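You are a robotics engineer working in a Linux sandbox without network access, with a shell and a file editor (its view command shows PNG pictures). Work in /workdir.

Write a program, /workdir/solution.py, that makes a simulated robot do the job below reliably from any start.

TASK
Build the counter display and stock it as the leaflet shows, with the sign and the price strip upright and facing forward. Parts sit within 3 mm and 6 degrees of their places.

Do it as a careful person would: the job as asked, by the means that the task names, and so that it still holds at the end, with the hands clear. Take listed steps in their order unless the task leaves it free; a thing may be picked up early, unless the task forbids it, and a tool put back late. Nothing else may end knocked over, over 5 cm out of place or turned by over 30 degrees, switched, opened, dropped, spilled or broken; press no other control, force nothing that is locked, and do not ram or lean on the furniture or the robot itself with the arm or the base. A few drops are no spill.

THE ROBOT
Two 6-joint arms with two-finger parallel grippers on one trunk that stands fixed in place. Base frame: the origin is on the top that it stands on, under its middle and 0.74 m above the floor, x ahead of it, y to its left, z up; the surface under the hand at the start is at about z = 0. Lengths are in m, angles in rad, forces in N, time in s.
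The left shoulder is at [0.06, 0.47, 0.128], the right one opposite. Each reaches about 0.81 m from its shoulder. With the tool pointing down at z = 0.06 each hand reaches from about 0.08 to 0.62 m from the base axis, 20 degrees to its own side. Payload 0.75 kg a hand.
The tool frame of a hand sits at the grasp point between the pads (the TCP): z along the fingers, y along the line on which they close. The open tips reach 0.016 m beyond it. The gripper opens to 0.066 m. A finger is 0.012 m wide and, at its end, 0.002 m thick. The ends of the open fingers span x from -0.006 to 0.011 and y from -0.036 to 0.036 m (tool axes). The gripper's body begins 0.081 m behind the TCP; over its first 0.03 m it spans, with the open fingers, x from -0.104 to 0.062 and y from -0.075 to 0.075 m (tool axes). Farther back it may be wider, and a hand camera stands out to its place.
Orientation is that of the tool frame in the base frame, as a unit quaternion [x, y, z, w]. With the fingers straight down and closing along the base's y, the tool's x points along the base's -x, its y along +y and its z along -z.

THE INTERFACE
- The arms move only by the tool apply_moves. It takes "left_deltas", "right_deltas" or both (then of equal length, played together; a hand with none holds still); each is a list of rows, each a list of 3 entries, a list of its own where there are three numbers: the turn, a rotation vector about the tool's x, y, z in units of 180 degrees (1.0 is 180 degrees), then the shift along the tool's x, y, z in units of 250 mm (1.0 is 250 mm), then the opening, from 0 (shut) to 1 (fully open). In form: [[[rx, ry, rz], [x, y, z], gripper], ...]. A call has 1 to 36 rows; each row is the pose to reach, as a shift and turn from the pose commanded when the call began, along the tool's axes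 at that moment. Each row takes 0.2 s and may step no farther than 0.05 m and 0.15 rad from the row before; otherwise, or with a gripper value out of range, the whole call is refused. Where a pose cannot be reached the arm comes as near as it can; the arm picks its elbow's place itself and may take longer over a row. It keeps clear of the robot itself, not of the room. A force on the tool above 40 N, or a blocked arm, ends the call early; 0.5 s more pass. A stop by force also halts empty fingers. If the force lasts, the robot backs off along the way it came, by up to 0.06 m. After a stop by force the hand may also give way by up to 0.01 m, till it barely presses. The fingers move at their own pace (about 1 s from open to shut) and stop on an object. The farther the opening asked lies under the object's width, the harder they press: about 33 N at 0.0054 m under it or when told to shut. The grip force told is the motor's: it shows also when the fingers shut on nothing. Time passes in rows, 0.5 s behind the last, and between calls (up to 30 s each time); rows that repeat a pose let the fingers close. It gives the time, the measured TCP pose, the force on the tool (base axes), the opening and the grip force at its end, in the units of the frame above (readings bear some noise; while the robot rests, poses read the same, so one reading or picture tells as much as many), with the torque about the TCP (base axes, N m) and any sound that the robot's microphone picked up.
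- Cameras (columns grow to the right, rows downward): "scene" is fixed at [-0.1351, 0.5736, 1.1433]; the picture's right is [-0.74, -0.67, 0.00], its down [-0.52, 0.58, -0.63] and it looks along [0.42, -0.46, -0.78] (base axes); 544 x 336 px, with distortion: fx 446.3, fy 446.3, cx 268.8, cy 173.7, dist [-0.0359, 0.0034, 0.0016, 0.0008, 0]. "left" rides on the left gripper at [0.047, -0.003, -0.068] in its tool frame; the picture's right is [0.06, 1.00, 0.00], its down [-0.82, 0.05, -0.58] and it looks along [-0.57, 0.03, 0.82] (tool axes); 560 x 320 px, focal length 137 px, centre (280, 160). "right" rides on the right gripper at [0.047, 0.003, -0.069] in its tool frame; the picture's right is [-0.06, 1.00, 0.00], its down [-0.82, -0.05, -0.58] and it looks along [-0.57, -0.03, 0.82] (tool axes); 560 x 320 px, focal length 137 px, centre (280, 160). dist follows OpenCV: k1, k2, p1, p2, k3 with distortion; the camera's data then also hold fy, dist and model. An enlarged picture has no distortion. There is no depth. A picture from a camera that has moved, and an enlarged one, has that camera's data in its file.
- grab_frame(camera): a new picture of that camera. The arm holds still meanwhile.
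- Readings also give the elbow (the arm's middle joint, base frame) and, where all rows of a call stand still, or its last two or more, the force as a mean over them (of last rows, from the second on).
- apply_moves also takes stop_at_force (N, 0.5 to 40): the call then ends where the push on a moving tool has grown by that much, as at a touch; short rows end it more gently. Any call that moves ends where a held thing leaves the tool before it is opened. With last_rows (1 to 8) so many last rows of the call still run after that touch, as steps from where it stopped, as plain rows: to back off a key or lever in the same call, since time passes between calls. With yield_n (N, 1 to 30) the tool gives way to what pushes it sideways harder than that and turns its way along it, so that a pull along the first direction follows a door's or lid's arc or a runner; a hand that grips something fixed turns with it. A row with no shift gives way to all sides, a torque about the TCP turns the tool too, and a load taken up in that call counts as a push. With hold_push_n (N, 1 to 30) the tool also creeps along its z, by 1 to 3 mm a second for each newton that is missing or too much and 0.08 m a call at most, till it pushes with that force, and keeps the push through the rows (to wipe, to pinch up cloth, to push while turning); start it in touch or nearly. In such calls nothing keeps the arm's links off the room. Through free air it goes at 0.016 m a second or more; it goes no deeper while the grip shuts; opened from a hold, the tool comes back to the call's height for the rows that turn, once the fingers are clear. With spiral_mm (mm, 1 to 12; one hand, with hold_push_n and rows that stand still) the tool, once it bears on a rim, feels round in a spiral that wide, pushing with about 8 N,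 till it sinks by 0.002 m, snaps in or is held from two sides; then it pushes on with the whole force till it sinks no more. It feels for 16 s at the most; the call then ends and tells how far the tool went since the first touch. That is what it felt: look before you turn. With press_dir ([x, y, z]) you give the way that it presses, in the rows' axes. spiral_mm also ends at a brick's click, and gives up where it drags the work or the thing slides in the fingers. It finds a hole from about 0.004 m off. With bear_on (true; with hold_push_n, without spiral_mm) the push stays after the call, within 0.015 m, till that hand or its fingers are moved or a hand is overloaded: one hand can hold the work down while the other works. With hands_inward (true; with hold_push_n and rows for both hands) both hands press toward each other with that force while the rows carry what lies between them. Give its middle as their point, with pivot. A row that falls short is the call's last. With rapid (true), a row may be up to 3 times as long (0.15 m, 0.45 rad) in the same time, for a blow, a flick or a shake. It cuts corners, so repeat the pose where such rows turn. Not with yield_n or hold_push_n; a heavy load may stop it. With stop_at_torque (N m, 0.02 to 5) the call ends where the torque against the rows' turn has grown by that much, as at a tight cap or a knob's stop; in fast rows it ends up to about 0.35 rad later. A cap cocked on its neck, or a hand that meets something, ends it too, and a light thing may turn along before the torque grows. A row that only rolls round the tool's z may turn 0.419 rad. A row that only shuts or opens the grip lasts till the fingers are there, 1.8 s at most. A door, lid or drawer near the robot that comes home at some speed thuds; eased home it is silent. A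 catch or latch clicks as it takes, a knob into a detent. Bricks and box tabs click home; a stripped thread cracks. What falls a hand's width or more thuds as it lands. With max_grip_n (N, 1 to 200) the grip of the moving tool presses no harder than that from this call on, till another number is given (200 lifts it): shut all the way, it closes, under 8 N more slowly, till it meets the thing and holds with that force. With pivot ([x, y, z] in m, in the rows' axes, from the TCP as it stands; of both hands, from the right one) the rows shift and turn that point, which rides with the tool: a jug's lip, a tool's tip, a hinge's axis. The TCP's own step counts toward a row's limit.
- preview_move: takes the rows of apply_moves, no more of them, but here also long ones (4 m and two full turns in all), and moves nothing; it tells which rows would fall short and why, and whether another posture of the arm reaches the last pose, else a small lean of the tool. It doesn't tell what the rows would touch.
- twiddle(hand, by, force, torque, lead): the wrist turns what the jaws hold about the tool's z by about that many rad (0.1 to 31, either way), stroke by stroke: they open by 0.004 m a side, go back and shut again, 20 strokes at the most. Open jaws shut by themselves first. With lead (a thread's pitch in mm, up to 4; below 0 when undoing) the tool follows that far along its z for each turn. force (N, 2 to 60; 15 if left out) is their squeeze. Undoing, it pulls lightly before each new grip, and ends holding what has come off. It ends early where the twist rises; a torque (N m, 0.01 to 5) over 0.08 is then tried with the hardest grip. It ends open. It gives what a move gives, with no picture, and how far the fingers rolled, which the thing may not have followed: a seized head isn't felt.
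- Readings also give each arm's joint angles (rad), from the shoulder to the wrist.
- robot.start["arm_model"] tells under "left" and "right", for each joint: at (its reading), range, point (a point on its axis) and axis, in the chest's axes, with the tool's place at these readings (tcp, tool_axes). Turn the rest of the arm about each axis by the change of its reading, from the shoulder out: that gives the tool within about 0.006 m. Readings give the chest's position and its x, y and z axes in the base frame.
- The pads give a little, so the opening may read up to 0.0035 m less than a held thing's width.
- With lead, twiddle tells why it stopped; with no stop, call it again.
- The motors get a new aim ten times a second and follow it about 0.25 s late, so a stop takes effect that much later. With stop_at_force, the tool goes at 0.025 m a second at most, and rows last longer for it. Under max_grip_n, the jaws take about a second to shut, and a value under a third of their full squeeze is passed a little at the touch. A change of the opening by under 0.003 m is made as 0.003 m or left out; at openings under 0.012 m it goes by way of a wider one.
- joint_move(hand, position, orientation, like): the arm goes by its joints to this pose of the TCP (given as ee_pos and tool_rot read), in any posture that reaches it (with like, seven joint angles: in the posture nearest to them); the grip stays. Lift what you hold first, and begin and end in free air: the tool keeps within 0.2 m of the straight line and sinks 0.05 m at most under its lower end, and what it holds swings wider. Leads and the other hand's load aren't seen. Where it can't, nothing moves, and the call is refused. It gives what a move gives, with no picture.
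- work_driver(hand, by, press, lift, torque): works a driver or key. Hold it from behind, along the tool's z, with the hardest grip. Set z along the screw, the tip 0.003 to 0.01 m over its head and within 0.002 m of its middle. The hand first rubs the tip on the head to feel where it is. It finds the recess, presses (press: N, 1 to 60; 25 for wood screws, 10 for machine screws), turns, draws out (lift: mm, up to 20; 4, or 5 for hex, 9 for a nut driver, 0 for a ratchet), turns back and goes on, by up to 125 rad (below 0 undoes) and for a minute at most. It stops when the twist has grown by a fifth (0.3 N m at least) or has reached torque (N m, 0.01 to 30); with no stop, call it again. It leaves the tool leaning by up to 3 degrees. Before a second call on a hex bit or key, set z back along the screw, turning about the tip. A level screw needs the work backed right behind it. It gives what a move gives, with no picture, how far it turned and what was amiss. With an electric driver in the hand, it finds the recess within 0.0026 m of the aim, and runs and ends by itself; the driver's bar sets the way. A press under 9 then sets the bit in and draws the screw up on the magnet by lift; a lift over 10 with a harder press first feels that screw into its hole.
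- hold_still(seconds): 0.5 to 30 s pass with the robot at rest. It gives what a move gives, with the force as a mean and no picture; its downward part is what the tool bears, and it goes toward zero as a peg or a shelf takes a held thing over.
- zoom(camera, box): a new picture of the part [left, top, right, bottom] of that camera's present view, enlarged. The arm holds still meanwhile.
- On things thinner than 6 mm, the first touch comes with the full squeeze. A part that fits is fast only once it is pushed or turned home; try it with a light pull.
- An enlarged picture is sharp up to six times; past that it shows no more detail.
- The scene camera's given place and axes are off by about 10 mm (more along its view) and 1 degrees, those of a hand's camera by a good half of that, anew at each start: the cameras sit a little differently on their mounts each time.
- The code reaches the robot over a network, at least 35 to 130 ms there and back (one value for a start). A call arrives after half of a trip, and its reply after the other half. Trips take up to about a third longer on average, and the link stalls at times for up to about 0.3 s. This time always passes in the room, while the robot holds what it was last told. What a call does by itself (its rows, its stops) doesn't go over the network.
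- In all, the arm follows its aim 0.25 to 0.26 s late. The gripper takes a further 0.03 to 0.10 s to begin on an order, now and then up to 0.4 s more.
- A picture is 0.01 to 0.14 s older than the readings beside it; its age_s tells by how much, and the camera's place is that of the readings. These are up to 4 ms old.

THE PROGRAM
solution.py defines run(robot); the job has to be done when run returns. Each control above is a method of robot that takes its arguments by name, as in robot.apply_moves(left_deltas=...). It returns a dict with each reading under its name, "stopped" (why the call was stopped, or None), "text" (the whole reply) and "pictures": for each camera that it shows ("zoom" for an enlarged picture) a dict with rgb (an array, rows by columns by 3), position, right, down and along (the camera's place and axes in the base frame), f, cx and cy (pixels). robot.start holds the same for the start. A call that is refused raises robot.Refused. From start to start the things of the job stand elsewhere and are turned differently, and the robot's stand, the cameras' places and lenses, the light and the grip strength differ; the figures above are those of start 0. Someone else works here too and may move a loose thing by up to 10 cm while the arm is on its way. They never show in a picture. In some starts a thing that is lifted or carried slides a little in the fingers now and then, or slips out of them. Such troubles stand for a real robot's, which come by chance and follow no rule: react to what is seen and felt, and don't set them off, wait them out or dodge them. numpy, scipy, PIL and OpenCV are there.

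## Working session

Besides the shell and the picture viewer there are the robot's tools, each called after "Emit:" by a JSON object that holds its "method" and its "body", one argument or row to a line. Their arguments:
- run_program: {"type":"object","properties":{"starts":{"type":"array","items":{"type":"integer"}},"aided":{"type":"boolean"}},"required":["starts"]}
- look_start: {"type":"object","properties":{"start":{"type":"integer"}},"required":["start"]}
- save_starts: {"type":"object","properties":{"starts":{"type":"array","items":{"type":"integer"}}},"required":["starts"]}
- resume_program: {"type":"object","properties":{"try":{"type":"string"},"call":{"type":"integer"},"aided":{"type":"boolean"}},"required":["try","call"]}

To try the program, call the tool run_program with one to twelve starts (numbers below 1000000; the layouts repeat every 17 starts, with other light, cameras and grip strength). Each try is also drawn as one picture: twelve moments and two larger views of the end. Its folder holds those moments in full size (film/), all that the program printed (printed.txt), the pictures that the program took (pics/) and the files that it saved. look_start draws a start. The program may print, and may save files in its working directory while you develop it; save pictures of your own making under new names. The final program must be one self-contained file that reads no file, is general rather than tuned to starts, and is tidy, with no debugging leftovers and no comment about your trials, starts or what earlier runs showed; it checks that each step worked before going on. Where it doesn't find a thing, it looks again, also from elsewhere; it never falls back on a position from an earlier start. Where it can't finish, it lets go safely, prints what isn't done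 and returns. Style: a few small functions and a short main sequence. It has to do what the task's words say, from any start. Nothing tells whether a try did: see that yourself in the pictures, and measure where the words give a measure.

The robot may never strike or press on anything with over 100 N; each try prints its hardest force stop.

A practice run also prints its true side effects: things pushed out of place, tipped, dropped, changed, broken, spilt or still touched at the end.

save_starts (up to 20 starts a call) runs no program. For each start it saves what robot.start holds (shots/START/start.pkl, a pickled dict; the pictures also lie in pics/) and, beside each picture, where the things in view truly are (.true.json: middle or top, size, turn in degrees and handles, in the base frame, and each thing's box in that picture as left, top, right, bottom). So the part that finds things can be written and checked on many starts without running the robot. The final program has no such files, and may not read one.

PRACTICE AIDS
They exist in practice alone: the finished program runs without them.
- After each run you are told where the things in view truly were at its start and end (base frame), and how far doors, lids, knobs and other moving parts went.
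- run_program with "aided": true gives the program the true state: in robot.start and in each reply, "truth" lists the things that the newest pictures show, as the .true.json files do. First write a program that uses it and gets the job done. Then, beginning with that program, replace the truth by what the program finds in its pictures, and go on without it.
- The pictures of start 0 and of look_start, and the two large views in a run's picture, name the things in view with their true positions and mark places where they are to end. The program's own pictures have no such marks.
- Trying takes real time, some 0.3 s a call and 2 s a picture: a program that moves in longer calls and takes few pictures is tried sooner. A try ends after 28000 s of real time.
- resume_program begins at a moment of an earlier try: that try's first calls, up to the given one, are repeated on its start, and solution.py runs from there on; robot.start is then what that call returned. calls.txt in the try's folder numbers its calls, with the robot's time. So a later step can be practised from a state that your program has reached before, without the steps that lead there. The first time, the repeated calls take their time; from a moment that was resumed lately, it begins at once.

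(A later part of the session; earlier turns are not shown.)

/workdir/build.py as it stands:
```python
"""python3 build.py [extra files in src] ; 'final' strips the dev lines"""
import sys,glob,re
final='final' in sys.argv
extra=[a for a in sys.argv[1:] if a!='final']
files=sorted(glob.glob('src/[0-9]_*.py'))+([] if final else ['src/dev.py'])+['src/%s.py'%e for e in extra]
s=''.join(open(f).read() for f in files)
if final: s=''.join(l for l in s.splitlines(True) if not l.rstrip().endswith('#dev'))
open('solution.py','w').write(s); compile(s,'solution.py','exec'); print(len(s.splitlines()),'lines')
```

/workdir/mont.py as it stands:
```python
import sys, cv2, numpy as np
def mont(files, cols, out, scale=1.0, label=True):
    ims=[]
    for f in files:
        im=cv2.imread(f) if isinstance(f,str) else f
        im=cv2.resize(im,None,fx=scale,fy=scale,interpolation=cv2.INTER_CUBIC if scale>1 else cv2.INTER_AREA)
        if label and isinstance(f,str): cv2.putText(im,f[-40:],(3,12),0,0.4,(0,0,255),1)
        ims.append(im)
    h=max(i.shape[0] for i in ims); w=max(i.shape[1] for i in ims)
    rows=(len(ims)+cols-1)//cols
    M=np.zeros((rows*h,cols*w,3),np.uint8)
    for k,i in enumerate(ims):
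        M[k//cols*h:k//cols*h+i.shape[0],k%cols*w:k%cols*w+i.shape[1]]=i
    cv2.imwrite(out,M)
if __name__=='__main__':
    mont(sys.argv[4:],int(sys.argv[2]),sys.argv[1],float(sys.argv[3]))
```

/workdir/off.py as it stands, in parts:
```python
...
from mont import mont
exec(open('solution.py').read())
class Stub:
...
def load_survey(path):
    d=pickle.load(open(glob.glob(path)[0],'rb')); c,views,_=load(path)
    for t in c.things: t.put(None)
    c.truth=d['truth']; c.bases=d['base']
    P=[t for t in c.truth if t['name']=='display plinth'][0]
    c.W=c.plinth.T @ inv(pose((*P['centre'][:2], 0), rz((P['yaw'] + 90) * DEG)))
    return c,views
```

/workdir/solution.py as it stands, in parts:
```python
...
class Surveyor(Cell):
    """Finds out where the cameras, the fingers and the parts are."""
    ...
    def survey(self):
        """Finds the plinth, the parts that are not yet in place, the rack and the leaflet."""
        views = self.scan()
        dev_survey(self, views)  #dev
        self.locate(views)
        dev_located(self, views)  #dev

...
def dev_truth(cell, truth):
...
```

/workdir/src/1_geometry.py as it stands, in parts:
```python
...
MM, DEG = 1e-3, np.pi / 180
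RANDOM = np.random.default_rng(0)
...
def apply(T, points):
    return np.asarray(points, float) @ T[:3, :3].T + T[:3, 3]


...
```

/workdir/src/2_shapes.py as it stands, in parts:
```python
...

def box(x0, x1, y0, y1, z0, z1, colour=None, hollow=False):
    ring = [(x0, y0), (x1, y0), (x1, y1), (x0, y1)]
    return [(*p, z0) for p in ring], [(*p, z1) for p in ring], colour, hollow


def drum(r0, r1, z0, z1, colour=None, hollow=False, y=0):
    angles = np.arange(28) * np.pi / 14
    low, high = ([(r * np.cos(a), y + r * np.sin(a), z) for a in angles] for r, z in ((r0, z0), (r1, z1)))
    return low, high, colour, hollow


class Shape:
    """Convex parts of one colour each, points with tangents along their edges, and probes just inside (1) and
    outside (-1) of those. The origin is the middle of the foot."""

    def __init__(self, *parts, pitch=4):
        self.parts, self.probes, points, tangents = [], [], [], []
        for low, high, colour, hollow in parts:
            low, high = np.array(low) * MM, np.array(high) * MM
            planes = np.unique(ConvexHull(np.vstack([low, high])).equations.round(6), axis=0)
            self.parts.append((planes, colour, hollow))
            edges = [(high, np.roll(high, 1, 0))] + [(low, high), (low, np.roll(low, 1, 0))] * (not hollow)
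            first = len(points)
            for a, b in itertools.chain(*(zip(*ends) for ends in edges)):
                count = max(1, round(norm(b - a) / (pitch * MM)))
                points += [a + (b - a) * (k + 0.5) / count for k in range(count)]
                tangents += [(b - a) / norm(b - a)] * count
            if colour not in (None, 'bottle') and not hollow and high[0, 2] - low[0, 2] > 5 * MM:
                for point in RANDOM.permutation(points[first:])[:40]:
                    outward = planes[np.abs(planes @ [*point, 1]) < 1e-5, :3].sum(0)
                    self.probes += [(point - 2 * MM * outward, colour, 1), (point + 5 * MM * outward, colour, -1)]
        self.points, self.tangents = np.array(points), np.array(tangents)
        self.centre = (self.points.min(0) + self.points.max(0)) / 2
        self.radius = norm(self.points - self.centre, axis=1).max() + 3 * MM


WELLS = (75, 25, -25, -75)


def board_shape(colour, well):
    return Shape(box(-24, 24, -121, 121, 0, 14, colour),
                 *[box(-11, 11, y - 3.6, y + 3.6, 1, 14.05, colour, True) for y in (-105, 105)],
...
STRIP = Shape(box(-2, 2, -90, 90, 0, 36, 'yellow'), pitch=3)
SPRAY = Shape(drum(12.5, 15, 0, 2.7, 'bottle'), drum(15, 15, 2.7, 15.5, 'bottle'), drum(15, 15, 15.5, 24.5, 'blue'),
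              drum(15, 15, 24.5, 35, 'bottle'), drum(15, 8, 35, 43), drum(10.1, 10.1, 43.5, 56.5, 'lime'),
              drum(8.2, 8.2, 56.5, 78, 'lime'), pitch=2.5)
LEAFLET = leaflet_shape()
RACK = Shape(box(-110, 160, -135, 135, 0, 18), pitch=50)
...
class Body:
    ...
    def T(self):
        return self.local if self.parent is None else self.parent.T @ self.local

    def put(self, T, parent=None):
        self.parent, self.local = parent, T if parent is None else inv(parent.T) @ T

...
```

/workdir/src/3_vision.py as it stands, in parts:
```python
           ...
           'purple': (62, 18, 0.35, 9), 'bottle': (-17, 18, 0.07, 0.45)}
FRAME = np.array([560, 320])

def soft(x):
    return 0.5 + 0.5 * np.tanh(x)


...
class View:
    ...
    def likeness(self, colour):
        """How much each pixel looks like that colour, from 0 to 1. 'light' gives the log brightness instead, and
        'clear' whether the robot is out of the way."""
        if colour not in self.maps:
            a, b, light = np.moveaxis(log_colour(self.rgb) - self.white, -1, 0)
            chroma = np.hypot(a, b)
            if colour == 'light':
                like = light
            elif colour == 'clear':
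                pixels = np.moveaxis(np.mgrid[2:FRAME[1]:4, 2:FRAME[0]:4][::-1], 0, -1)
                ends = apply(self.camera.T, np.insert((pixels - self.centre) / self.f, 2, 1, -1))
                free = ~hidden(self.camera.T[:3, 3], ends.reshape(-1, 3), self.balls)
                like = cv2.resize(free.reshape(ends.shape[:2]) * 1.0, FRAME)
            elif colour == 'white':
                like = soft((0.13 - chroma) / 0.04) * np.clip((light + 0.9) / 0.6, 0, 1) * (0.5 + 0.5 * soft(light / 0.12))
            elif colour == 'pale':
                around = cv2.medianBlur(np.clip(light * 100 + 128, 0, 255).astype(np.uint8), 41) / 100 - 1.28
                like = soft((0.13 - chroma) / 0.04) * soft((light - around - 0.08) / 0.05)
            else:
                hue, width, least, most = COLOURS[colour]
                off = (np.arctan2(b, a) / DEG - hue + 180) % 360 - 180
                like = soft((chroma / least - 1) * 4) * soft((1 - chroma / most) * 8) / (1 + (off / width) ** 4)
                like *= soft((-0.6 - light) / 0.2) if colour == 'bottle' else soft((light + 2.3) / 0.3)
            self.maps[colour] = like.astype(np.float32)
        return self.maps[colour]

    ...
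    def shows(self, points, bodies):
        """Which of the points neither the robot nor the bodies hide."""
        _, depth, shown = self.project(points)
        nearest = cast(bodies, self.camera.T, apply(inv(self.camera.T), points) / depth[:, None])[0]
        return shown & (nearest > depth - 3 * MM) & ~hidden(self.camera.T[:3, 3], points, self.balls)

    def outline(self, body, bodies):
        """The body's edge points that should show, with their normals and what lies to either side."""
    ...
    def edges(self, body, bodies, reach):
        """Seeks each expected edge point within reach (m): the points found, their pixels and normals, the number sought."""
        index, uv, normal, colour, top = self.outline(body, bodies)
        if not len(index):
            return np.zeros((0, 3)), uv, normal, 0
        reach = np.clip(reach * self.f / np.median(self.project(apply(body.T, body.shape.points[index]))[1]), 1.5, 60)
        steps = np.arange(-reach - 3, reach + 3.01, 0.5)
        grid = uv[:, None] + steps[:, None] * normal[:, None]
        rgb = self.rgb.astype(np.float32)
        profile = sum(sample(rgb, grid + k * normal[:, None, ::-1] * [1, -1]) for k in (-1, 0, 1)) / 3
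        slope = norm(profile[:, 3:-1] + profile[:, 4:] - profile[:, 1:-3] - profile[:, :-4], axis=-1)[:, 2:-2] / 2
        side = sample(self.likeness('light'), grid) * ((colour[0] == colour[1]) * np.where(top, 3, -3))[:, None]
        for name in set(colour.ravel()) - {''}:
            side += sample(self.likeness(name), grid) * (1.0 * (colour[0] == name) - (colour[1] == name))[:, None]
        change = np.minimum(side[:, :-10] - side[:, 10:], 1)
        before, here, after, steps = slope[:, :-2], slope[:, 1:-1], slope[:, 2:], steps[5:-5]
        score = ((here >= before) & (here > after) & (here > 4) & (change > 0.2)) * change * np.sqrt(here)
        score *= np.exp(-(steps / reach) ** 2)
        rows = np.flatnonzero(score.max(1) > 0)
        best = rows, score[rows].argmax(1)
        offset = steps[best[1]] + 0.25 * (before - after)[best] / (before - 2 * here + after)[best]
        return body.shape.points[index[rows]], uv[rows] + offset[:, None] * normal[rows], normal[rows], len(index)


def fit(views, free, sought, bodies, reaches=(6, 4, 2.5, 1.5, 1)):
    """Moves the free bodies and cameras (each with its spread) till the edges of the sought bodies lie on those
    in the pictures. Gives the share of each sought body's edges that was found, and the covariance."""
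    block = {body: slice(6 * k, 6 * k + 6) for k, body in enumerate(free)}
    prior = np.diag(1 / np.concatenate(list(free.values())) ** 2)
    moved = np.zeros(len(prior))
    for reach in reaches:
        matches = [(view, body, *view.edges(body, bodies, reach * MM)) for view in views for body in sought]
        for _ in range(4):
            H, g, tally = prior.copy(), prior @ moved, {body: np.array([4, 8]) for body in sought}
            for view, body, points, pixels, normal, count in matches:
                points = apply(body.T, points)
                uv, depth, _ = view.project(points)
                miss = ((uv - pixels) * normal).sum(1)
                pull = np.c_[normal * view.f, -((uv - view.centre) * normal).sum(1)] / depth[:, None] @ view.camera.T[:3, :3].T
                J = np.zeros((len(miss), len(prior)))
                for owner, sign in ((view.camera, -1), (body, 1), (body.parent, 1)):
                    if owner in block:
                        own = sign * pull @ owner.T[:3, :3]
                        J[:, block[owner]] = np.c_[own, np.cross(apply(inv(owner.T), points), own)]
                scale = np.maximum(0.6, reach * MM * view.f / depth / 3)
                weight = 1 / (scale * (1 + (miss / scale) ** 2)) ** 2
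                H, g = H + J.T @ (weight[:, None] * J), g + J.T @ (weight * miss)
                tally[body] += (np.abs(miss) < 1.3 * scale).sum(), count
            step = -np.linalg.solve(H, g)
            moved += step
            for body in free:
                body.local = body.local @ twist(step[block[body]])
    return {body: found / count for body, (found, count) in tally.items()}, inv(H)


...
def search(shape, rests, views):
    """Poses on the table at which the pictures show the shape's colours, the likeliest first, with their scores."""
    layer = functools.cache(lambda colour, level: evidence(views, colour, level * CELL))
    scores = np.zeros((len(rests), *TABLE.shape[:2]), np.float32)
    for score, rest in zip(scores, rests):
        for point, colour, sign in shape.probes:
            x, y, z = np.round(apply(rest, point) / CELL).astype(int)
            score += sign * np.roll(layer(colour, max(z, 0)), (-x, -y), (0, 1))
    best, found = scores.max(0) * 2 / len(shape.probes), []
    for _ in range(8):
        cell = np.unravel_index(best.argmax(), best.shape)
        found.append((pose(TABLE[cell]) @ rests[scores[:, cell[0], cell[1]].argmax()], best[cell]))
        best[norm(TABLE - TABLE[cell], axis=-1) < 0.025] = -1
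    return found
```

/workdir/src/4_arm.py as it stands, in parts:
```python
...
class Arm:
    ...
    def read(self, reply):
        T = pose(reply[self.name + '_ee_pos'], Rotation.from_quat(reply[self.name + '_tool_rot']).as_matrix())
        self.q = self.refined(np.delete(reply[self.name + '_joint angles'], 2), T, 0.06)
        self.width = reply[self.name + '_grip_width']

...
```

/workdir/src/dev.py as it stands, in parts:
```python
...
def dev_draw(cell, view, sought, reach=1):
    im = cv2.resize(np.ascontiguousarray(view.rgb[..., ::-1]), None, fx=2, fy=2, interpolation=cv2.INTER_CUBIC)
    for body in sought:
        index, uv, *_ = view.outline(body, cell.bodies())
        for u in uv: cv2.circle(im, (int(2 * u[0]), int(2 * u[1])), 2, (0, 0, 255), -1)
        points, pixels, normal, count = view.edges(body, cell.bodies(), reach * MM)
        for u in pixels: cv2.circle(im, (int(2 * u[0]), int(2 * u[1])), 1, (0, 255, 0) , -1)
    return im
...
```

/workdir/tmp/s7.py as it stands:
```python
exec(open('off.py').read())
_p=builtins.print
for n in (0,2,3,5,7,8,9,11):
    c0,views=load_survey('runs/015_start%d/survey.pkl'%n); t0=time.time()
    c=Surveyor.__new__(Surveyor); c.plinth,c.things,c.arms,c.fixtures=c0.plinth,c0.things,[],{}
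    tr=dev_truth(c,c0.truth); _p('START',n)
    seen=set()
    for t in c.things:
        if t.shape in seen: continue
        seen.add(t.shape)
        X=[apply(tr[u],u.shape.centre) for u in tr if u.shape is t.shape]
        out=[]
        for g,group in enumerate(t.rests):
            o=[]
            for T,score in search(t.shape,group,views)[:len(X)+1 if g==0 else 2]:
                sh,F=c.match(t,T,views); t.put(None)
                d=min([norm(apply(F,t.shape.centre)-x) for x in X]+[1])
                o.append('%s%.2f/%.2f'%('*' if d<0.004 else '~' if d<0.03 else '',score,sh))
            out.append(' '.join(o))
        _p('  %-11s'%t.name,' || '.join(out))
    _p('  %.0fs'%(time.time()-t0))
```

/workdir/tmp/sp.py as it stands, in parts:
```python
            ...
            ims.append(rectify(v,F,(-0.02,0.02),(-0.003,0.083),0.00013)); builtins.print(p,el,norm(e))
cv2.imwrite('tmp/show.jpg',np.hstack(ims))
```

```bash
cd /workdir && cp -r src old/src_1 && python3 - <<'EOF'
def edit(p,*pairs):
    s=open('src/'+p).read()
    for a,b in pairs:
        assert s.count(a)==1,(p,a,s.count(a))
        s=s.replace(a,b)
    open('src/'+p,'w').write(s)
edit('2_shapes.py',
("""                for point in RANDOM.permutation(points[first:])[:40]:
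                    outward = planes[np.abs(planes @ [*point, 1]) < 1e-5, :3].sum(0)
                    self.probes += [(point - 2 * MM * outward, colour, 1), (point + 5 * MM * outward, colour, -1)]
""","""                own, broad = np.array(tangents[first:]), np.ptp(np.vstack([low, high]), axis=0) > 7 * MM
                rarity = (np.abs(own) @ broad > 0) / ((own @ own.T) ** 2).sum(1)
                for point in RANDOM.choice(points[first:], 40, p=rarity / rarity.sum()):
                    outward = planes[np.abs(planes @ [*point, 1]) < 1e-5, :3].sum(0) * broad
                    self.probes += [(point - 2 * MM * outward, colour, 1), (point + 5 * MM * outward, colour, -1)]
"""),
("""SPRAY = Shape(drum(12.5, 15, 0, 2.7, 'bottle'), drum(15, 15, 2.7, 15.5, 'bottle'), drum(15, 15, 15.5, 24.5, 'blue'),
              drum(15, 15, 24.5, 35, 'bottle'), drum(15, 8, 35, 43), drum(10.1, 10.1, 43.5, 56.5, 'lime'),
              drum(8.2, 8.2, 56.5, 78, 'lime'), pitch=2.5)
""","""SPRAY = Shape(drum(12.5, 15, 0, 2.7, 'bottle'), drum(15, 15, 2.7, 15.3, 'bottle'), drum(15, 15, 15.3, 24.5, 'blue'),
              drum(15, 15, 24.5, 33.3, 'bottle'), drum(15, 13.4, 33.3, 36.8, 'bottle'),
              drum(13.4, 7, 36.8, 42, 'bottle'), drum(10.1, 10.1, 43.5, 56.8, 'lime'),
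              drum(8, 8, 56.8, 77.7, 'lime'), pitch=2.5)
"""))
edit('3_vision.py',
('''        """Seeks each expected edge point within reach (m): the points found, their pixels and normals, the number sought."""
        index, uv, normal, colour, top = self.outline(body, bodies)
        if not len(index):
            return np.zeros((0, 3)), uv, normal, 0
''','''        """Seeks each expected edge point within reach (m): which were sought, which found, their pixels and normals."""
        index, uv, normal, colour, top = self.outline(body, bodies)
        if not len(index):
            return index, index, uv, normal
'''),
("        return body.shape.points[index[rows]], uv[rows] + offset[:, None] * normal[rows], normal[rows], len(index)\n",
 """        return index, index[rows], uv[rows] + offset[:, None] * normal[rows], normal[rows]


def share_found(shape, expected, found):
    \"\"\"The share of the expected edge points that was found, among those that fix the worst-fixed axis.\"\"\"
    overall = (len(found) + 4) / (len(expected) + 8)
    telling = 1 - shape.tangents ** 2
    return ((telling[found].sum(0) + 10 * overall) / (telling[expected].sum(0) + 10)).min()
"""),
("""            H, g, tally = prior.copy(), prior @ moved, {body: np.array([4, 8]) for body in sought}
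            for view, body, points, pixels, normal, count in matches:
                points = apply(body.T, points)
""","""            H, g, tally = prior.copy(), prior @ moved, {body: ([], []) for body in sought}
            for view, body, expected, found, pixels, normal in matches:
                points = apply(body.T, body.shape.points[found])
"""),
("""                tally[body] += (np.abs(miss) < 1.3 * scale).sum(), count
""","""                tally[body][0].extend(expected)
                tally[body][1].extend(found[np.abs(miss) < 1.3 * scale])
"""),
("{body: found / count for body, (found, count) in tally.items()}","{body: share_found(body.shape, *tally[body]) for body in sought}"),
("< 0.025] = -1","< 0.018] = -1"),
)
edit('dev.py',("points, pixels, normal, count = view.edges","_, _, pixels, normal = view.edges"))
EOF
python3 build.py; python3 - < tmp/s7.py
```

```text
1273 lines
START 0
  right side  *0.12/0.64 *0.09/0.56 0.05/0.04 || 0.10/0.06 0.09/0.04 || 0.09/0.03 0.09/0.05
  white board *0.42/0.65 0.31/0.30
  green board *0.57/0.86 0.35/0.49
  price strip *0.19/0.34 0.10/0.00 || 0.11/0.02 ~0.11/0.06
  sign        *0.40/0.38 ~0.19/0.31 || 0.15/0.03 0.14/0.04
  spray       *0.49/0.49 *0.45/0.53 *0.40/0.48 *0.37/0.43 ~0.22/0.09 || 0.28/0.02 0.27/0.12
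  red jar     0.35/0.54 || 0.40/0.16 0.26/0.09
  orange jar  *0.20/0.44 *0.15/0.35 || ~0.20/0.19 ~0.13/0.15
  teal jar    *0.49/0.65 ~0.17/0.08 || ~0.40/0.12 ~0.26/0.13
  purple jar  *0.53/0.80 ~0.18/0.13 || ~0.41/0.31 ~0.29/0.18
  11s
START 2
  right side  *0.11/0.58 *0.08/0.51 ~0.05/0.33 || 0.05/0.05 0.04/0.07 || 0.05/0.04 0.05/0.06
  white board *0.32/0.40 0.31/0.09
  green board *0.41/0.82 ~0.28/0.21
  price strip *0.15/0.26 ~0.07/0.13 || 0.09/0.01 ~0.09/0.04
  sign        *0.24/0.51 0.11/0.10 || 0.09/0.09 0.08/0.04
  spray       *0.47/0.44 *0.44/0.50 *0.37/0.34 *0.37/0.30 0.15/0.03 || ~0.17/0.07 0.16/0.03
  red jar     *0.41/0.61 ~0.27/0.25 || ~0.40/0.33 ~0.33/0.17
  orange jar  *0.23/0.46 ~0.07/0.06 || ~0.19/0.11 ~0.11/0.09
  teal jar    *0.42/0.72 ~0.14/0.14 || ~0.34/0.17 ~0.19/0.22
  purple jar  *0.51/0.83 ~0.20/0.24 || ~0.49/0.30 ~0.34/0.18
  12s
START 3
  right side  *0.12/0.58 *0.11/0.68 ~0.06/0.12 || 0.08/0.11 0.07/0.09 || 0.09/0.07 0.08/0.07
  white board *0.29/0.38 ~0.25/0.18
  green board *0.44/0.74 0.32/0.04
  price strip *0.18/0.29 ~0.11/0.08 || ~0.12/0.07 0.11/0.12
  sign        *0.25/0.38 ~0.15/0.33 || 0.13/0.04 0.13/0.04
  spray       *0.47/0.39 *0.43/0.35 ~0.41/0.36 *0.37/0.39 ~0.14/0.11 || 0.14/0.14 ~0.13/0.05
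  red jar     *0.59/0.73 ~0.17/0.24 || *0.46/0.26 ~0.31/0.11
  orange jar  *0.38/0.68 ~0.13/0.10 || ~0.31/0.25 ~0.20/0.17
  teal jar    *0.42/0.60 ~0.17/0.23 || ~0.43/0.40 ~0.24/0.21
  purple jar  *0.52/0.62 ~0.18/0.22 || ~0.40/0.43 ~0.29/0.23
  11s
START 5
  right side  *0.14/0.61 *0.14/0.61 0.05/0.03 || 0.06/0.06 0.05/0.05 || 0.06/0.07 0.06/0.07
  white board *0.31/0.60 0.27/0.16
  green board *0.58/0.90 ~0.40/0.17
  price strip *0.17/0.20 ~0.09/0.14 || 0.15/0.01 0.15/0.01
  sign        *0.26/0.49 0.13/0.11 || 0.10/0.03 0.09/0.04
  spray       *0.47/0.49 *0.44/0.43 *0.43/0.45 *0.40/0.46 0.19/0.09 || 0.15/0.13 0.14/0.09
  red jar     *0.44/0.39 ~0.10/0.07 || ~0.35/0.37 ~0.16/0.07
  orange jar  *0.32/0.55 ~0.14/0.08 || ~0.28/0.09 ~0.13/0.09
  teal jar    *0.42/0.83 ~0.13/0.06 || ~0.41/0.28 ~0.24/0.20
  purple jar  *0.58/0.83 ~0.16/0.08 || ~0.45/0.23 ~0.33/0.19
  12s
START 7
  right side  *0.14/0.55 *0.11/0.59 0.06/0.04 || 0.09/0.10 0.08/0.03 || 0.08/0.03 0.08/0.08
  white board *0.45/0.58 0.27/0.35
  green board *0.42/0.69 ~0.32/0.15
  price strip *0.19/0.38 ~0.08/0.11 || 0.12/0.01 0.12/0.05
  sign        *0.32/0.45 *0.16/0.30 || 0.15/0.09 0.15/0.08
  spray       *0.46/0.51 *0.45/0.33 *0.44/0.46 *0.41/0.44 ~0.15/0.05 || ~0.14/0.12 0.13/0.03
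  red jar     *0.49/0.64 ~0.17/0.10 || *0.41/0.19 ~0.27/0.12
  orange jar  *0.36/0.69 ~0.13/0.07 || *0.37/0.21 ~0.22/0.10
  teal jar    *0.37/0.47 ~0.15/0.11 || ~0.27/0.13 ~0.23/0.15
  purple jar  *0.56/0.76 ~0.16/0.10 || ~0.46/0.37 ~0.30/0.18
  12s
START 8
  right side  *0.13/0.68 *0.12/0.64 ~0.05/0.04 || 0.06/0.03 0.06/0.05 || 0.06/0.06 0.06/0.06
  white board 0.31/0.10 0.25/0.15
  green board *0.46/0.70 ~0.31/0.14
  price strip *0.23/0.43 ~0.08/0.18 || 0.13/0.01 0.12/0.01
  sign        *0.26/0.46 0.13/0.00 || 0.11/0.03 0.11/0.01
  spray       *0.50/0.44 *0.47/0.52 *0.46/0.55 *0.44/0.44 0.14/0.11 || 0.18/0.10 0.17/0.08
  red jar     *0.51/0.63 ~0.20/0.14 || ~0.44/0.19 ~0.32/0.15
  orange jar  *0.41/0.75 ~0.14/0.13 || *0.34/0.25 ~0.20/0.17
  teal jar    *0.49/0.71 ~0.21/0.21 || *0.45/0.15 ~0.30/0.10
  purple jar  *0.49/0.85 *0.16/0.57 || ~0.47/0.36 ~0.27/0.22
  12s
START 9
  right side  *0.11/0.48 *0.07/0.54 0.06/0.15 || 0.10/0.01 0.09/0.06 || 0.09/0.02 0.09/0.05
  white board *0.37/0.56 0.34/0.04
  green board *0.42/0.69 0.34/0.35
  price strip *0.19/0.46 ~0.08/0.07 || 0.20/0.02 0.19/0.01
  sign        *0.33/0.34 *0.16/0.29 || 0.16/0.10 0.15/0.07
  spray       *0.46/0.43 *0.44/0.53 *0.44/0.46 *0.43/0.31 0.15/0.06 || 0.17/0.09 0.16/0.05
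  red jar     *0.49/0.64 ~0.14/0.08 || ~0.46/0.30 ~0.35/0.25
  orange jar  *0.37/0.72 ~0.09/0.18 || ~0.32/0.22 ~0.22/0.14
  teal jar    *0.44/0.74 ~0.17/0.07 || *0.47/0.42 ~0.30/0.21
  purple jar  *0.62/0.94 ~0.16/0.16 || *0.47/0.37 ~0.24/0.18
  12s
START 11
  right side  *0.13/0.42 *0.12/0.58 ~0.06/0.22 || 0.07/0.03 0.07/0.04 || 0.06/0.04 0.06/0.07
  white board *0.33/0.41 0.25/0.14
  green board *0.45/0.66 ~0.35/0.19
  price strip *0.15/0.28 0.14/0.04 || 0.13/0.01 0.12/0.01
  sign        *0.22/0.31 0.19/0.00 || 0.14/0.05 0.14/0.01
  spray       *0.45/0.37 *0.41/0.19 *0.41/0.58 ~0.38/0.39 ~0.16/0.07 || 0.17/0.05 0.16/0.08
  red jar     *0.51/0.56 ~0.18/0.18 || ~0.38/0.22 ~0.26/0.05
  orange jar  ~0.26/0.55 ~0.10/0.09 || ~0.27/0.22 ~0.22/0.20
  teal jar    *0.49/0.59 ~0.12/0.09 || ~0.40/0.27 ~0.19/0.15
  purple jar  *0.44/0.56 ~0.16/0.38 || *0.37/0.32 ~0.23/0.12
  12s
```

```bash
cd /workdir && python3 - <<'EOF'
s=open('src/2_shapes.py').read()
a=s.index("class Shape:"); b=s.index("WELLS = ")
s=s[:a]+'''class Shape:
    """Convex parts of one colour each, and points with tangents along their edges. Probes are weighted points just
    inside and (below 0) just outside of the edges. The origin is the middle of the foot."""

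    def __init__(self, *parts, pitch=4):
        self.parts, self.probes, points, tangents, pairs = [], [], [], [], []
        for low, high, colour, hollow in parts:
            corners = np.array([low, high]) * MM
            planes = np.unique(ConvexHull(np.vstack(corners)).equations.round(6), axis=0)
            self.parts.append((planes, colour, hollow))
            rings = [(ring, np.roll(ring, 1, 0)) for ring in corners]
            broad = np.ptp(np.vstack(corners), axis=0) > 6.5 * MM
            for a, b in itertools.chain(*(zip(*ends) for ends in (rings[1:] if hollow else [corners, *rings]))):
                count = max(1, round(norm(b - a) / (pitch * MM)))
                points += [a + (b - a) * (k + 0.5) / count for k in range(count)]
                tangents += [(b - a) / norm(b - a)] * count
                if colour not in (None, 'bottle') and broad[2] and not hollow:
                    outward = planes[np.abs(planes @ [*points[-1], 1]) < 1e-5, :3].sum(0) * broad
                    pairs += [(p - 2 * MM * outward, p + 5 * MM * outward, tangents[-1], colour) for p in points[-count:]]
        self.points, self.tangents = np.array(points), np.array(tangents)
        self.centre = (self.points.min(0) + self.points.max(0)) / 2
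        self.radius = norm(self.points - self.centre, axis=1).max() + 3 * MM
        pairs = [pair for pair in pairs if all((planes @ [*pair[1], 1]).max() > 0 for planes, _, _ in self.parts)]
        pairs = pairs[::len(pairs) // 90 + 1]
        for inside, outside, tangent, colour in pairs:
            weight = sum((tangent @ pair[2]) ** 2 for pair in pairs) ** -RAR
            self.probes += [(inside, colour, weight), (outside, colour, -weight)]


'''+s[b:]
s=s.replace("def box(","RAR = 0.5\n\n\ndef box(",1)
open('src/2_shapes.py','w').write(s)
s=open('src/3_vision.py').read()
s=s.replace("""        for point, colour, sign in shape.probes:""","""        for point, colour, weight in shape.probes:""").replace("score += sign * np.roll","score += np.float32(weight) * np.roll").replace("scores.max(0) * 2 / len(shape.probes)","scores.max(0) * 2 / sum(abs(weight) for _, _, weight in shape.probes)")
open('src/3_vision.py','w').write(s)
EOF
python3 build.py; cat > tmp/s8.py <<'EOF'
import sys
src=open('off.py').read().replace("exec(open('solution.py').read())","exec(open('solution.py').read().replace('RAR = 0.5','RAR = %s'))"%sys.argv[1])
exec(src)
_p=builtins.print
res={}
for p in sorted(glob.glob('runs/015_start*/survey.pkl')+glob.glob('runs/016_start*/000survey.pkl')):
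    c0,views=load_survey(p)
    c=Surveyor.__new__(Surveyor); c.plinth,c.things,c.arms,c.fixtures=c0.plinth,c0.things,[],{}
    tr=dev_truth(c,c0.truth); seen=set()
    for t in c.things:
        if t.shape in seen or t not in tr: continue
        seen.add(t.shape)
        X=[apply(tr[u],u.shape.centre) for u in tr if u.shape is t.shape]
        if len(X)<sum(u.shape is t.shape for u in c.things): continue
        cand=search(t.shape,t.rests[0],views)
        d=np.array([[norm(apply(T,t.shape.centre)-x) for x in X] for T,_ in cand]); sc=np.array([s for _,s in cand])
        good=d.min(1)<0.01
        true=sc[good][:len(X)]; false=sc[~good].max()
        res.setdefault(t.name,[]).append('%2d/%2d'%(100*true.min() if len(true)==len(X) else 0,100*false))
for k,v in res.items(): _p('%-11s'%k,*v)
EOF
(python3 - 0 < tmp/s8.py > tmp/o0 & python3 - 0.5 < tmp/s8.py > tmp/o1; wait; python3 - 1 < tmp/s8.py > tmp/o2; cat tmp/o0; echo; cat tmp/o1; echo; cat tmp/o2)
```

```text
1278 lines
right side  17/11 17/10 14/ 8 18/10 20/11 20/10 17/ 7 13/12 20/ 7 11/ 8 18/11 18/ 9 15/ 7 23/11
white board 49/44 29/25 42/36 31/23 37/34 39/32 19/18 35/31  0/25 44/43 37/33 29/21 27/25 44/39
green board 53/42 53/44 40/34 48/44 51/45 37/29 44/37 46/40 46/40 62/56 51/42 36/29 54/46 43/33
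price strip 12/ 8  8/ 5  9/ 7  9/ 7  0/14 11/ 9 15/11 10/ 9 12/ 9 10/ 7 13/ 9 12/ 8 11/ 8 12/11
sign        33/17 21/15 20/11 23/16 21/13 24/13 20/11 26/15 32/18 22/16 29/18 17/11 12/ 8 25/13
spray       48/31 45/21 45/22 47/19 48/24 50/21 55/20 52/20 51/25 42/22 52/19 52/28 54/25 55/20
orange jar  17/16 26/10 26/ 9 39/16 36/ 9 41/14 41/15 38/11 31/ 9 36/13 32/10 48/ 8 39/10 31/11
teal jar    50/20 48/13 42/17 47/13 46/16 38/15 50/20 49/20 42/10 35/18 46/16 48/15 53/16 47/14
purple jar  52/15 47/14 52/18 52/17 61/19 61/19 52/22 60/19 52/26 50/20 46/14 58/17 51/19 52/14
red jar     53/16 47/24 58/19 47/11 52/17 55/23 50/20 53/20 52/25 48/22 58/18 55/17

right side  16/13 18/ 8 14/10 17/10 21/12 21/12 19/ 7 14/14 19/ 8 10/ 8 19/ 9 18/11 16/ 7 23/11
white board 44/37 26/21 37/30 30/20 33/27 39/28 18/20 31/26  0/23 39/37 34/27 28/21 30/25 41/32
green board 51/35 49/38 38/29 46/39 47/38 37/25 43/30 42/34 42/32 55/47 47/34 37/25 51/40 42/28
price strip 12/ 7 10/ 6 10/ 7 11/ 8  0/14 11/ 9 16/11 10/ 9 13/ 9 11/ 8 13/ 9 14/ 8 12/ 9 13/11
sign        37/17 25/16 22/12 26/16 25/14 27/14 21/12 27/15 35/18 27/16 34/18 19/12 15/10 28/14
spray       45/27 41/19 42/20 43/18 46/20 46/19 51/18 48/18 48/21 39/19 48/17 49/24 50/22 51/18
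orange jar  16/17 26/10 25/ 9 38/15 36/ 9 41/14 41/14 38/10 30/ 8 36/13 32/10 47/ 8 38/10 30/11
teal jar    49/19 48/13 42/16 45/13 45/15 38/14 48/20 48/19 41/10 35/17 45/15 47/15 52/15 46/14
purple jar  51/15 46/14 51/17 51/16 60/19 60/19 51/20 59/18 52/26 50/20 45/14 58/17 49/18 51/13
red jar     52/15 46/25 58/18 47/11 51/16 54/23 49/19 53/19 52/24 47/21 57/17 54/17

right side  16/16 19/ 9 14/13 18/10 23/14 23/15 21/ 8 15/18 20/10 10/10 21/11 19/15 17/ 7 24/13
white board 38/29  0/27 31/25 27/24 30/26 37/28  0/23 29/27  0/26 32/30 30/23 30/24 35/28 38/32
green board 49/27 45/31 36/24 44/34 43/30 37/23 41/26 37/31 38/28 49/38 43/28 36/21 49/33 40/24
price strip 12/18 13/14 14/11 13/14 14/17  0/12 20/18  0/16 15/24  0/15 12/14 16/14  0/13 13/16
sign        45/37 37/30 30/28 34/29 36/30 35/31 30/29 33/30 39/38 44/31 45/32 27/28 25/26 39/30
spray       41/26 37/16 38/18 40/17 44/17 42/16 47/16 43/17 43/17 35/16 44/14 45/21 45/19 47/16
orange jar  17/17 26/10 25/ 8 38/14 35/ 9 40/13 40/14 38/ 9 29/ 8 35/12 32/11 47/ 8 37/10 30/12
teal jar    49/18 49/13 42/14 44/13 45/13 38/14 46/20 48/18 41/11 35/16 44/14 47/21 52/14 45/14
purple jar  50/15 46/13 51/17 51/16 59/18 59/18 50/19 59/17 51/25 50/20 45/13 57/16 48/17 51/13
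red jar     51/14 46/26 57/16 47/11 50/15 53/23 48/19 53/18 51/23 46/20 56/16 52/17
```

```bash
cd /workdir && sed -i 's/^RAR = 0.5/RAR, OUT, FLAT, OW = 0.5, 5, 0, 1/; s/sum(0) \* broad$/sum(0) * (broad | (FLAT > 0))/; s/p + 5 \* MM \* outward, tangents/p + OUT * MM * outward, tangents/; s/(outside, colour, -weight)/(outside, colour, -OW * weight)/' src/2_shapes.py && python3 build.py && sed -i "s/replace('RAR = 0.5','RAR = %s')/replace('= 0.5, 5, 0, 1','= %s')/; s/if t.shape in seen or t not in tr/if t.shape in seen or t not in tr or t.round/" tmp/s8.py && sed -i "s/append('%2d\/%2d'%(100\*true.min() if len(true)==len(X) else 0,100\*false))/append('%2d\/%2d:%-2d'%(100*true.min() if len(true)==len(X) else 0,100*false,min(99,d.min(0).max()*1000)))/" tmp/s8.py; i=0; for v in "0.5,5,1,1" "0.5,8,1,1" "0.5,8,0,1" "0.5,5,1,0.6"; do i=$((i+1)); python3 - $v < tmp/s8.py > tmp/o$i & [ $((i%2)) = 0 ] && wait; done; for i in 1 2 3 4; do cat tmp/o$i; echo; done
```

```text
1278 lines
right side  31/20:2  26/19:1  29/27:4  33/26:3  24/15:2  28/15:2  32/19:4  31/28:2  31/18:2  23/32:4  29/19:1  25/17:3  35/24:3  25/16:2 
white board 44/37:2  26/21:1  37/30:4  30/20:1  33/27:3  39/28:2  18/20:2  31/26:7   0/23:10 39/37:2  34/27:4  28/21:1  30/25:8  41/32:3 
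green board 51/35:2  49/38:3  38/29:2  46/39:0  47/38:4  37/25:2  43/30:0  42/34:3  42/32:2  55/47:0  47/34:1  37/25:2  51/40:0  42/28:0 
price strip 20/18:6  30/25:3  17/14:1  32/26:1  12/17:9  31/27:0  30/26:5  28/26:0  26/22:0  24/29:8  26/22:1  27/22:3  23/28:5  30/31:0 
sign        33/17:1  25/17:2  24/17:2  26/17:2  27/19:1  32/21:1  29/18:1  28/19:2  32/20:1  24/15:2  27/15:2  20/13:2  23/18:2  28/17:1 

right side  37/28:2  33/27:1  37/31:4  42/31:3  27/15:2  35/21:2  42/24:4  41/36:2  40/25:2  30/37:3  39/25:4  33/25:4  45/33:3  30/21:2 
white board 46/39:2  31/23:1  44/34:4  30/26:1  39/33:3  40/30:2   0/23:30 34/30:3  24/29:6  44/33:7  37/31:7  32/26:1  33/31:8  45/34:3 
green board 57/40:2  55/43:3  45/34:2  52/43:0  54/42:4  43/30:5  52/38:3  48/40:3  49/39:2  60/51:0  53/38:1  41/30:2  58/44:0  48/33:0 
price strip 23/23:4  35/31:3  18/15:1  36/29:1   0/20:12 35/32:0  33/29:5  34/33:0  29/27:0  28/36:8  27/25:1  32/28:3  32/28:7  35/37:4 
sign        31/19:1  28/18:5  27/21:2  29/20:3  26/21:1  30/22:1  29/20:1  30/21:2  32/22:1  23/16:2  27/16:2  21/15:2  25/21:2  27/18:4 

right side  23/14:3  27/ 9:4  19/13:5  21/12:5  30/10:2  29/11:2  25/11:2  17/15:2  28/11:3  19/10:5  28/12:3  24/ 9:3  20/ 9:5  31/12:4 
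white board 46/39:2  31/23:1  44/34:4  30/26:1  39/33:3  40/30:2   0/23:30 34/30:3  24/29:6  44/33:7  37/31:7  32/26:1  33/31:8  45/34:3 
green board 57/40:2  55/43:3  45/34:2  52/43:0  54/42:4  43/30:5  52/38:3  48/40:3  49/39:2  60/51:0  53/38:1  41/30:2  58/44:0  48/33:0 
price strip 16/10:0  13/ 8:3  13/10:3  13/ 9:2  13/19:9  16/13:0  20/15:4  13/12:0  17/12:0  12/ 9:3  18/12:1  17/12:1  15/11:3  18/16:4 
sign        40/17:1  26/16:2  23/13:2  28/18:2  26/15:1  31/15:1  23/13:1  31/16:1  38/18:1  29/16:2  37/18:2  20/12:2  17/10:2  31/14:1 

right side  59/42:2  52/42:1  55/48:4  60/45:3  48/30:2  55/39:2  58/38:4  58/47:2  60/41:2  50/55:3  58/42:1  52/41:3  60/46:3  50/41:2 
white board 65/56:2  47/41:1  57/49:4  48/39:1  54/47:3  57/43:2  36/43:6  50/44:7   0/45:10 59/50:7  52/46:7  46/43:1  52/44:8  62/50:3 
green board 72/54:2  69/57:3  58/48:2  65/58:0  68/57:4  56/44:2  66/52:0  61/53:3  62/52:2  76/68:0  69/54:1  56/44:2  72/59:0  63/48:0 
price strip 33/31:0  44/39:3  28/24:3  46/39:1  25/33:9  47/43:0  47/43:5  44/42:0  42/38:0  36/44:8  41/36:1  42/37:3  36/42:5  47/48:0 
sign        52/36:1  40/30:5  39/31:2  45/34:2  40/34:1  50/39:1  45/33:1  48/38:2  50/38:1  38/28:2  46/31:2  33/26:2  36/32:2  43/32:4 
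```

```bash
cd /workdir && sed -i '/^RAR, OUT/,+2d; s/sum(0) \* (broad | (FLAT > 0))/sum(0) * broad/; s/p + OUT \* MM/p + 6 * MM/; s/-OW \* weight/-weight/; s/\*\* -RAR/** -0.5/' src/2_shapes.py && python3 build.py && python3 - <<'EOF'
exec(open('off.py').read())
ims=[]
for p in ('runs/015_start8/survey.pkl','runs/016_start0/000survey.pkl'):
    c,views=load_survey(p); tr=dev_truth(c,c.truth); t=c.things[2]; t.put(tr[t])
    vs=sorted(views,key=lambda v:-v.shows(t.points(9),[]).mean()/norm(v.camera.T[:3,3]-t.T[:3,3]))[:3]
    ims.append(np.hstack([np.vstack([v.rgb[...,::-1],cv2.cvtColor((v.likeness('pale')*255).astype(np.uint8),cv2.COLOR_GRAY2BGR)]) for v in vs]))
cv2.imwrite('tmp/show.jpg',np.vstack(ims))
EOF
```

```text
1275 lines
```

View /workdir/tmp/show.jpg

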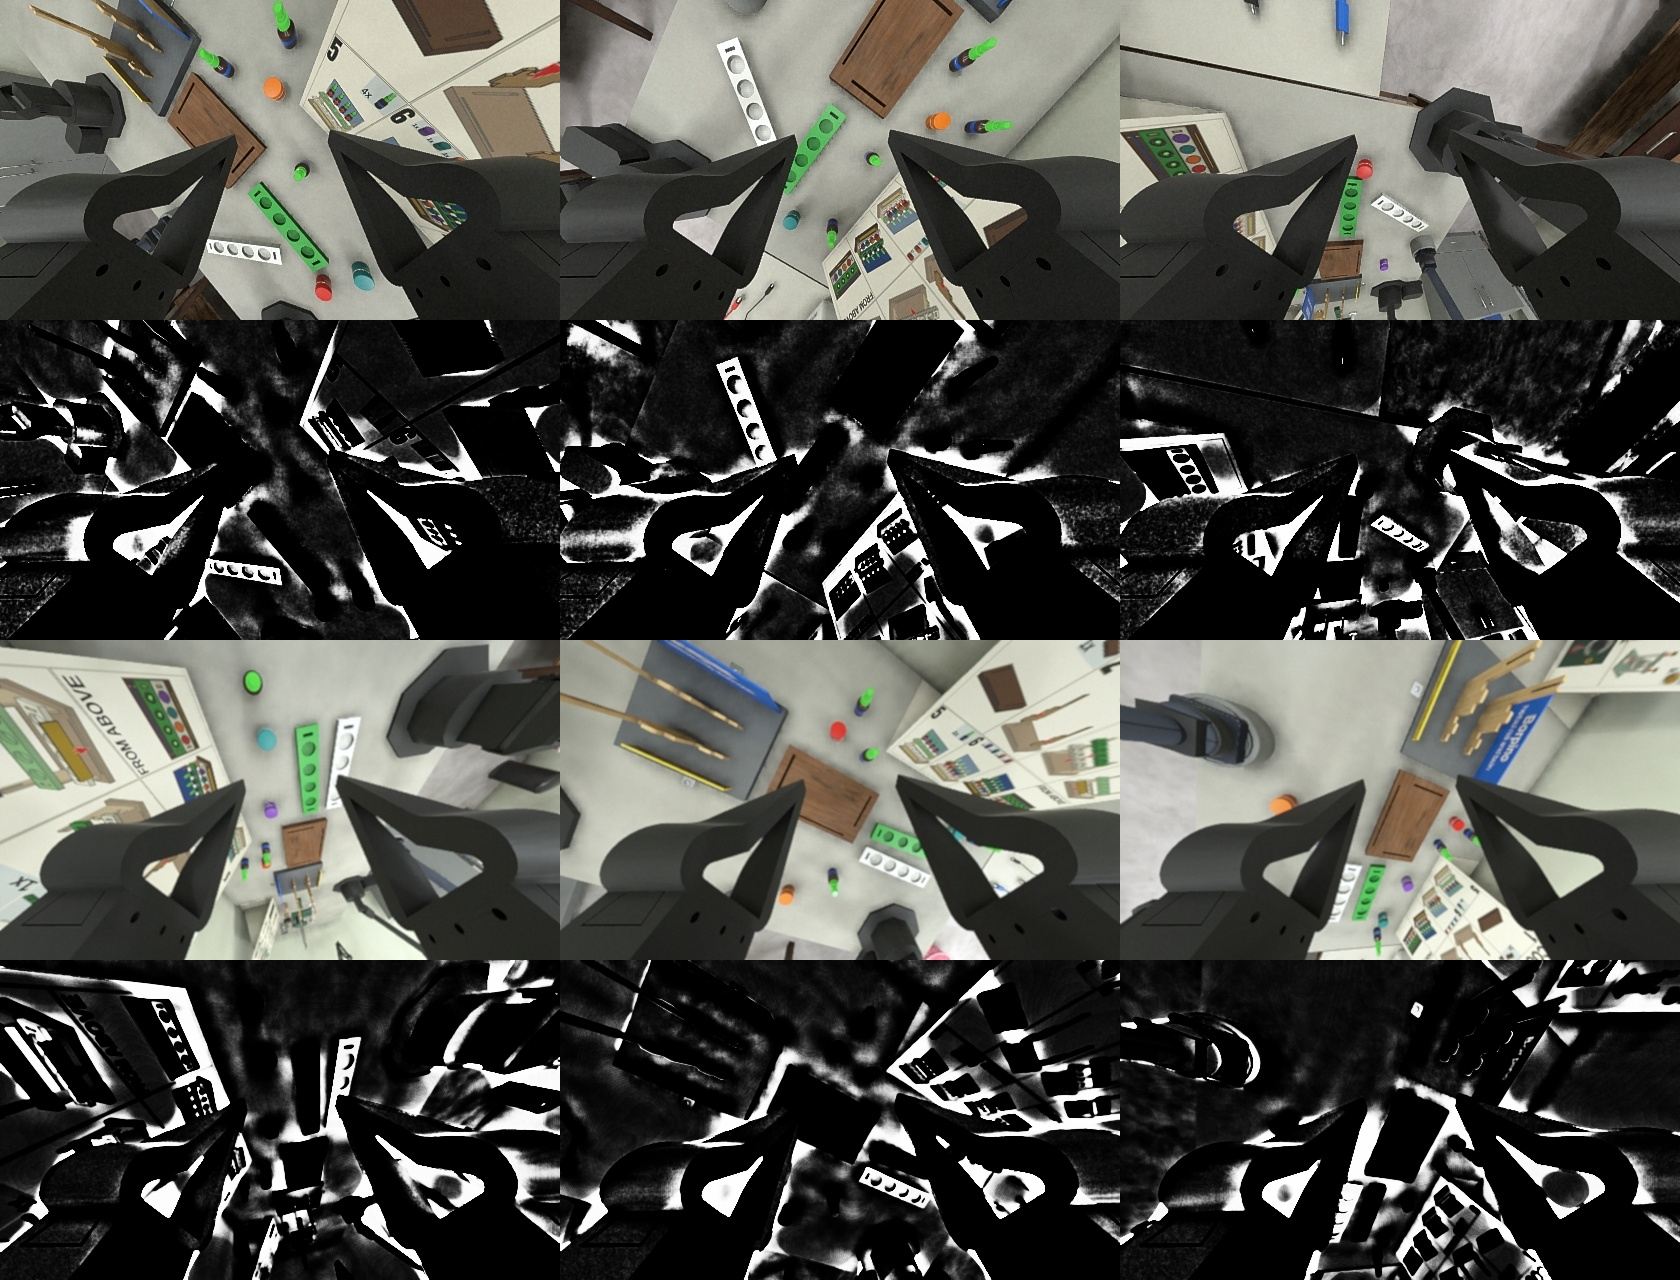

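```bash
cd /workdir && python3 - <<'EOF'
s=open('src/3_vision.py').read()
a=s.index("                around = cv2.medianBlur"); b=s.index("            else:\n                hue, width")
s=s[:a]+'''                grey = soft((0.13 - chroma) / 0.04) * soft((light + 0.5) / 0.1)
                around = cv2.blur(grey * light, (61, 61)) / (cv2.blur(grey, (61, 61)) + 1e-3)
                like = grey * soft((light - around - TH) / 0.05)
'''+s[b:]
s=s.replace("FRAME = np","TH = 0.1\nFRAME = np")
open('src/3_vision.py','w').write(s)
EOF
python3 build.py; sed "s/replace('= 0.5, 5, 0, 1','= %s')/replace('TH = 0.1','TH = %s')/; s/or t.round/or t.name!='white board'/" tmp/s8.py > tmp/s9.py; for v in 0.08 0.12 0.16; do python3 - $v < tmp/s9.py; done
```

```text
1277 lines
white board 49/39:2  28/24:1  41/33:4  36/23:1  37/30:3  41/27:2  21/19:2  31/28:3  27/23:2  42/34:7  39/32:4  31/21:1  34/23:8  43/33:3 
white board 47/37:2  28/23:1  41/33:4  36/23:1  36/29:3  39/26:2  22/17:2  30/27:3  26/22:2  41/33:7  36/28:4  30/20:1  34/22:8  42/32:3 
white board 41/32:2  26/22:1  38/31:4  35/22:1  33/27:3  36/24:2  21/16:2  27/24:3  22/20:6  38/31:7  31/23:4  27/18:1  33/20:8  39/30:3 
```

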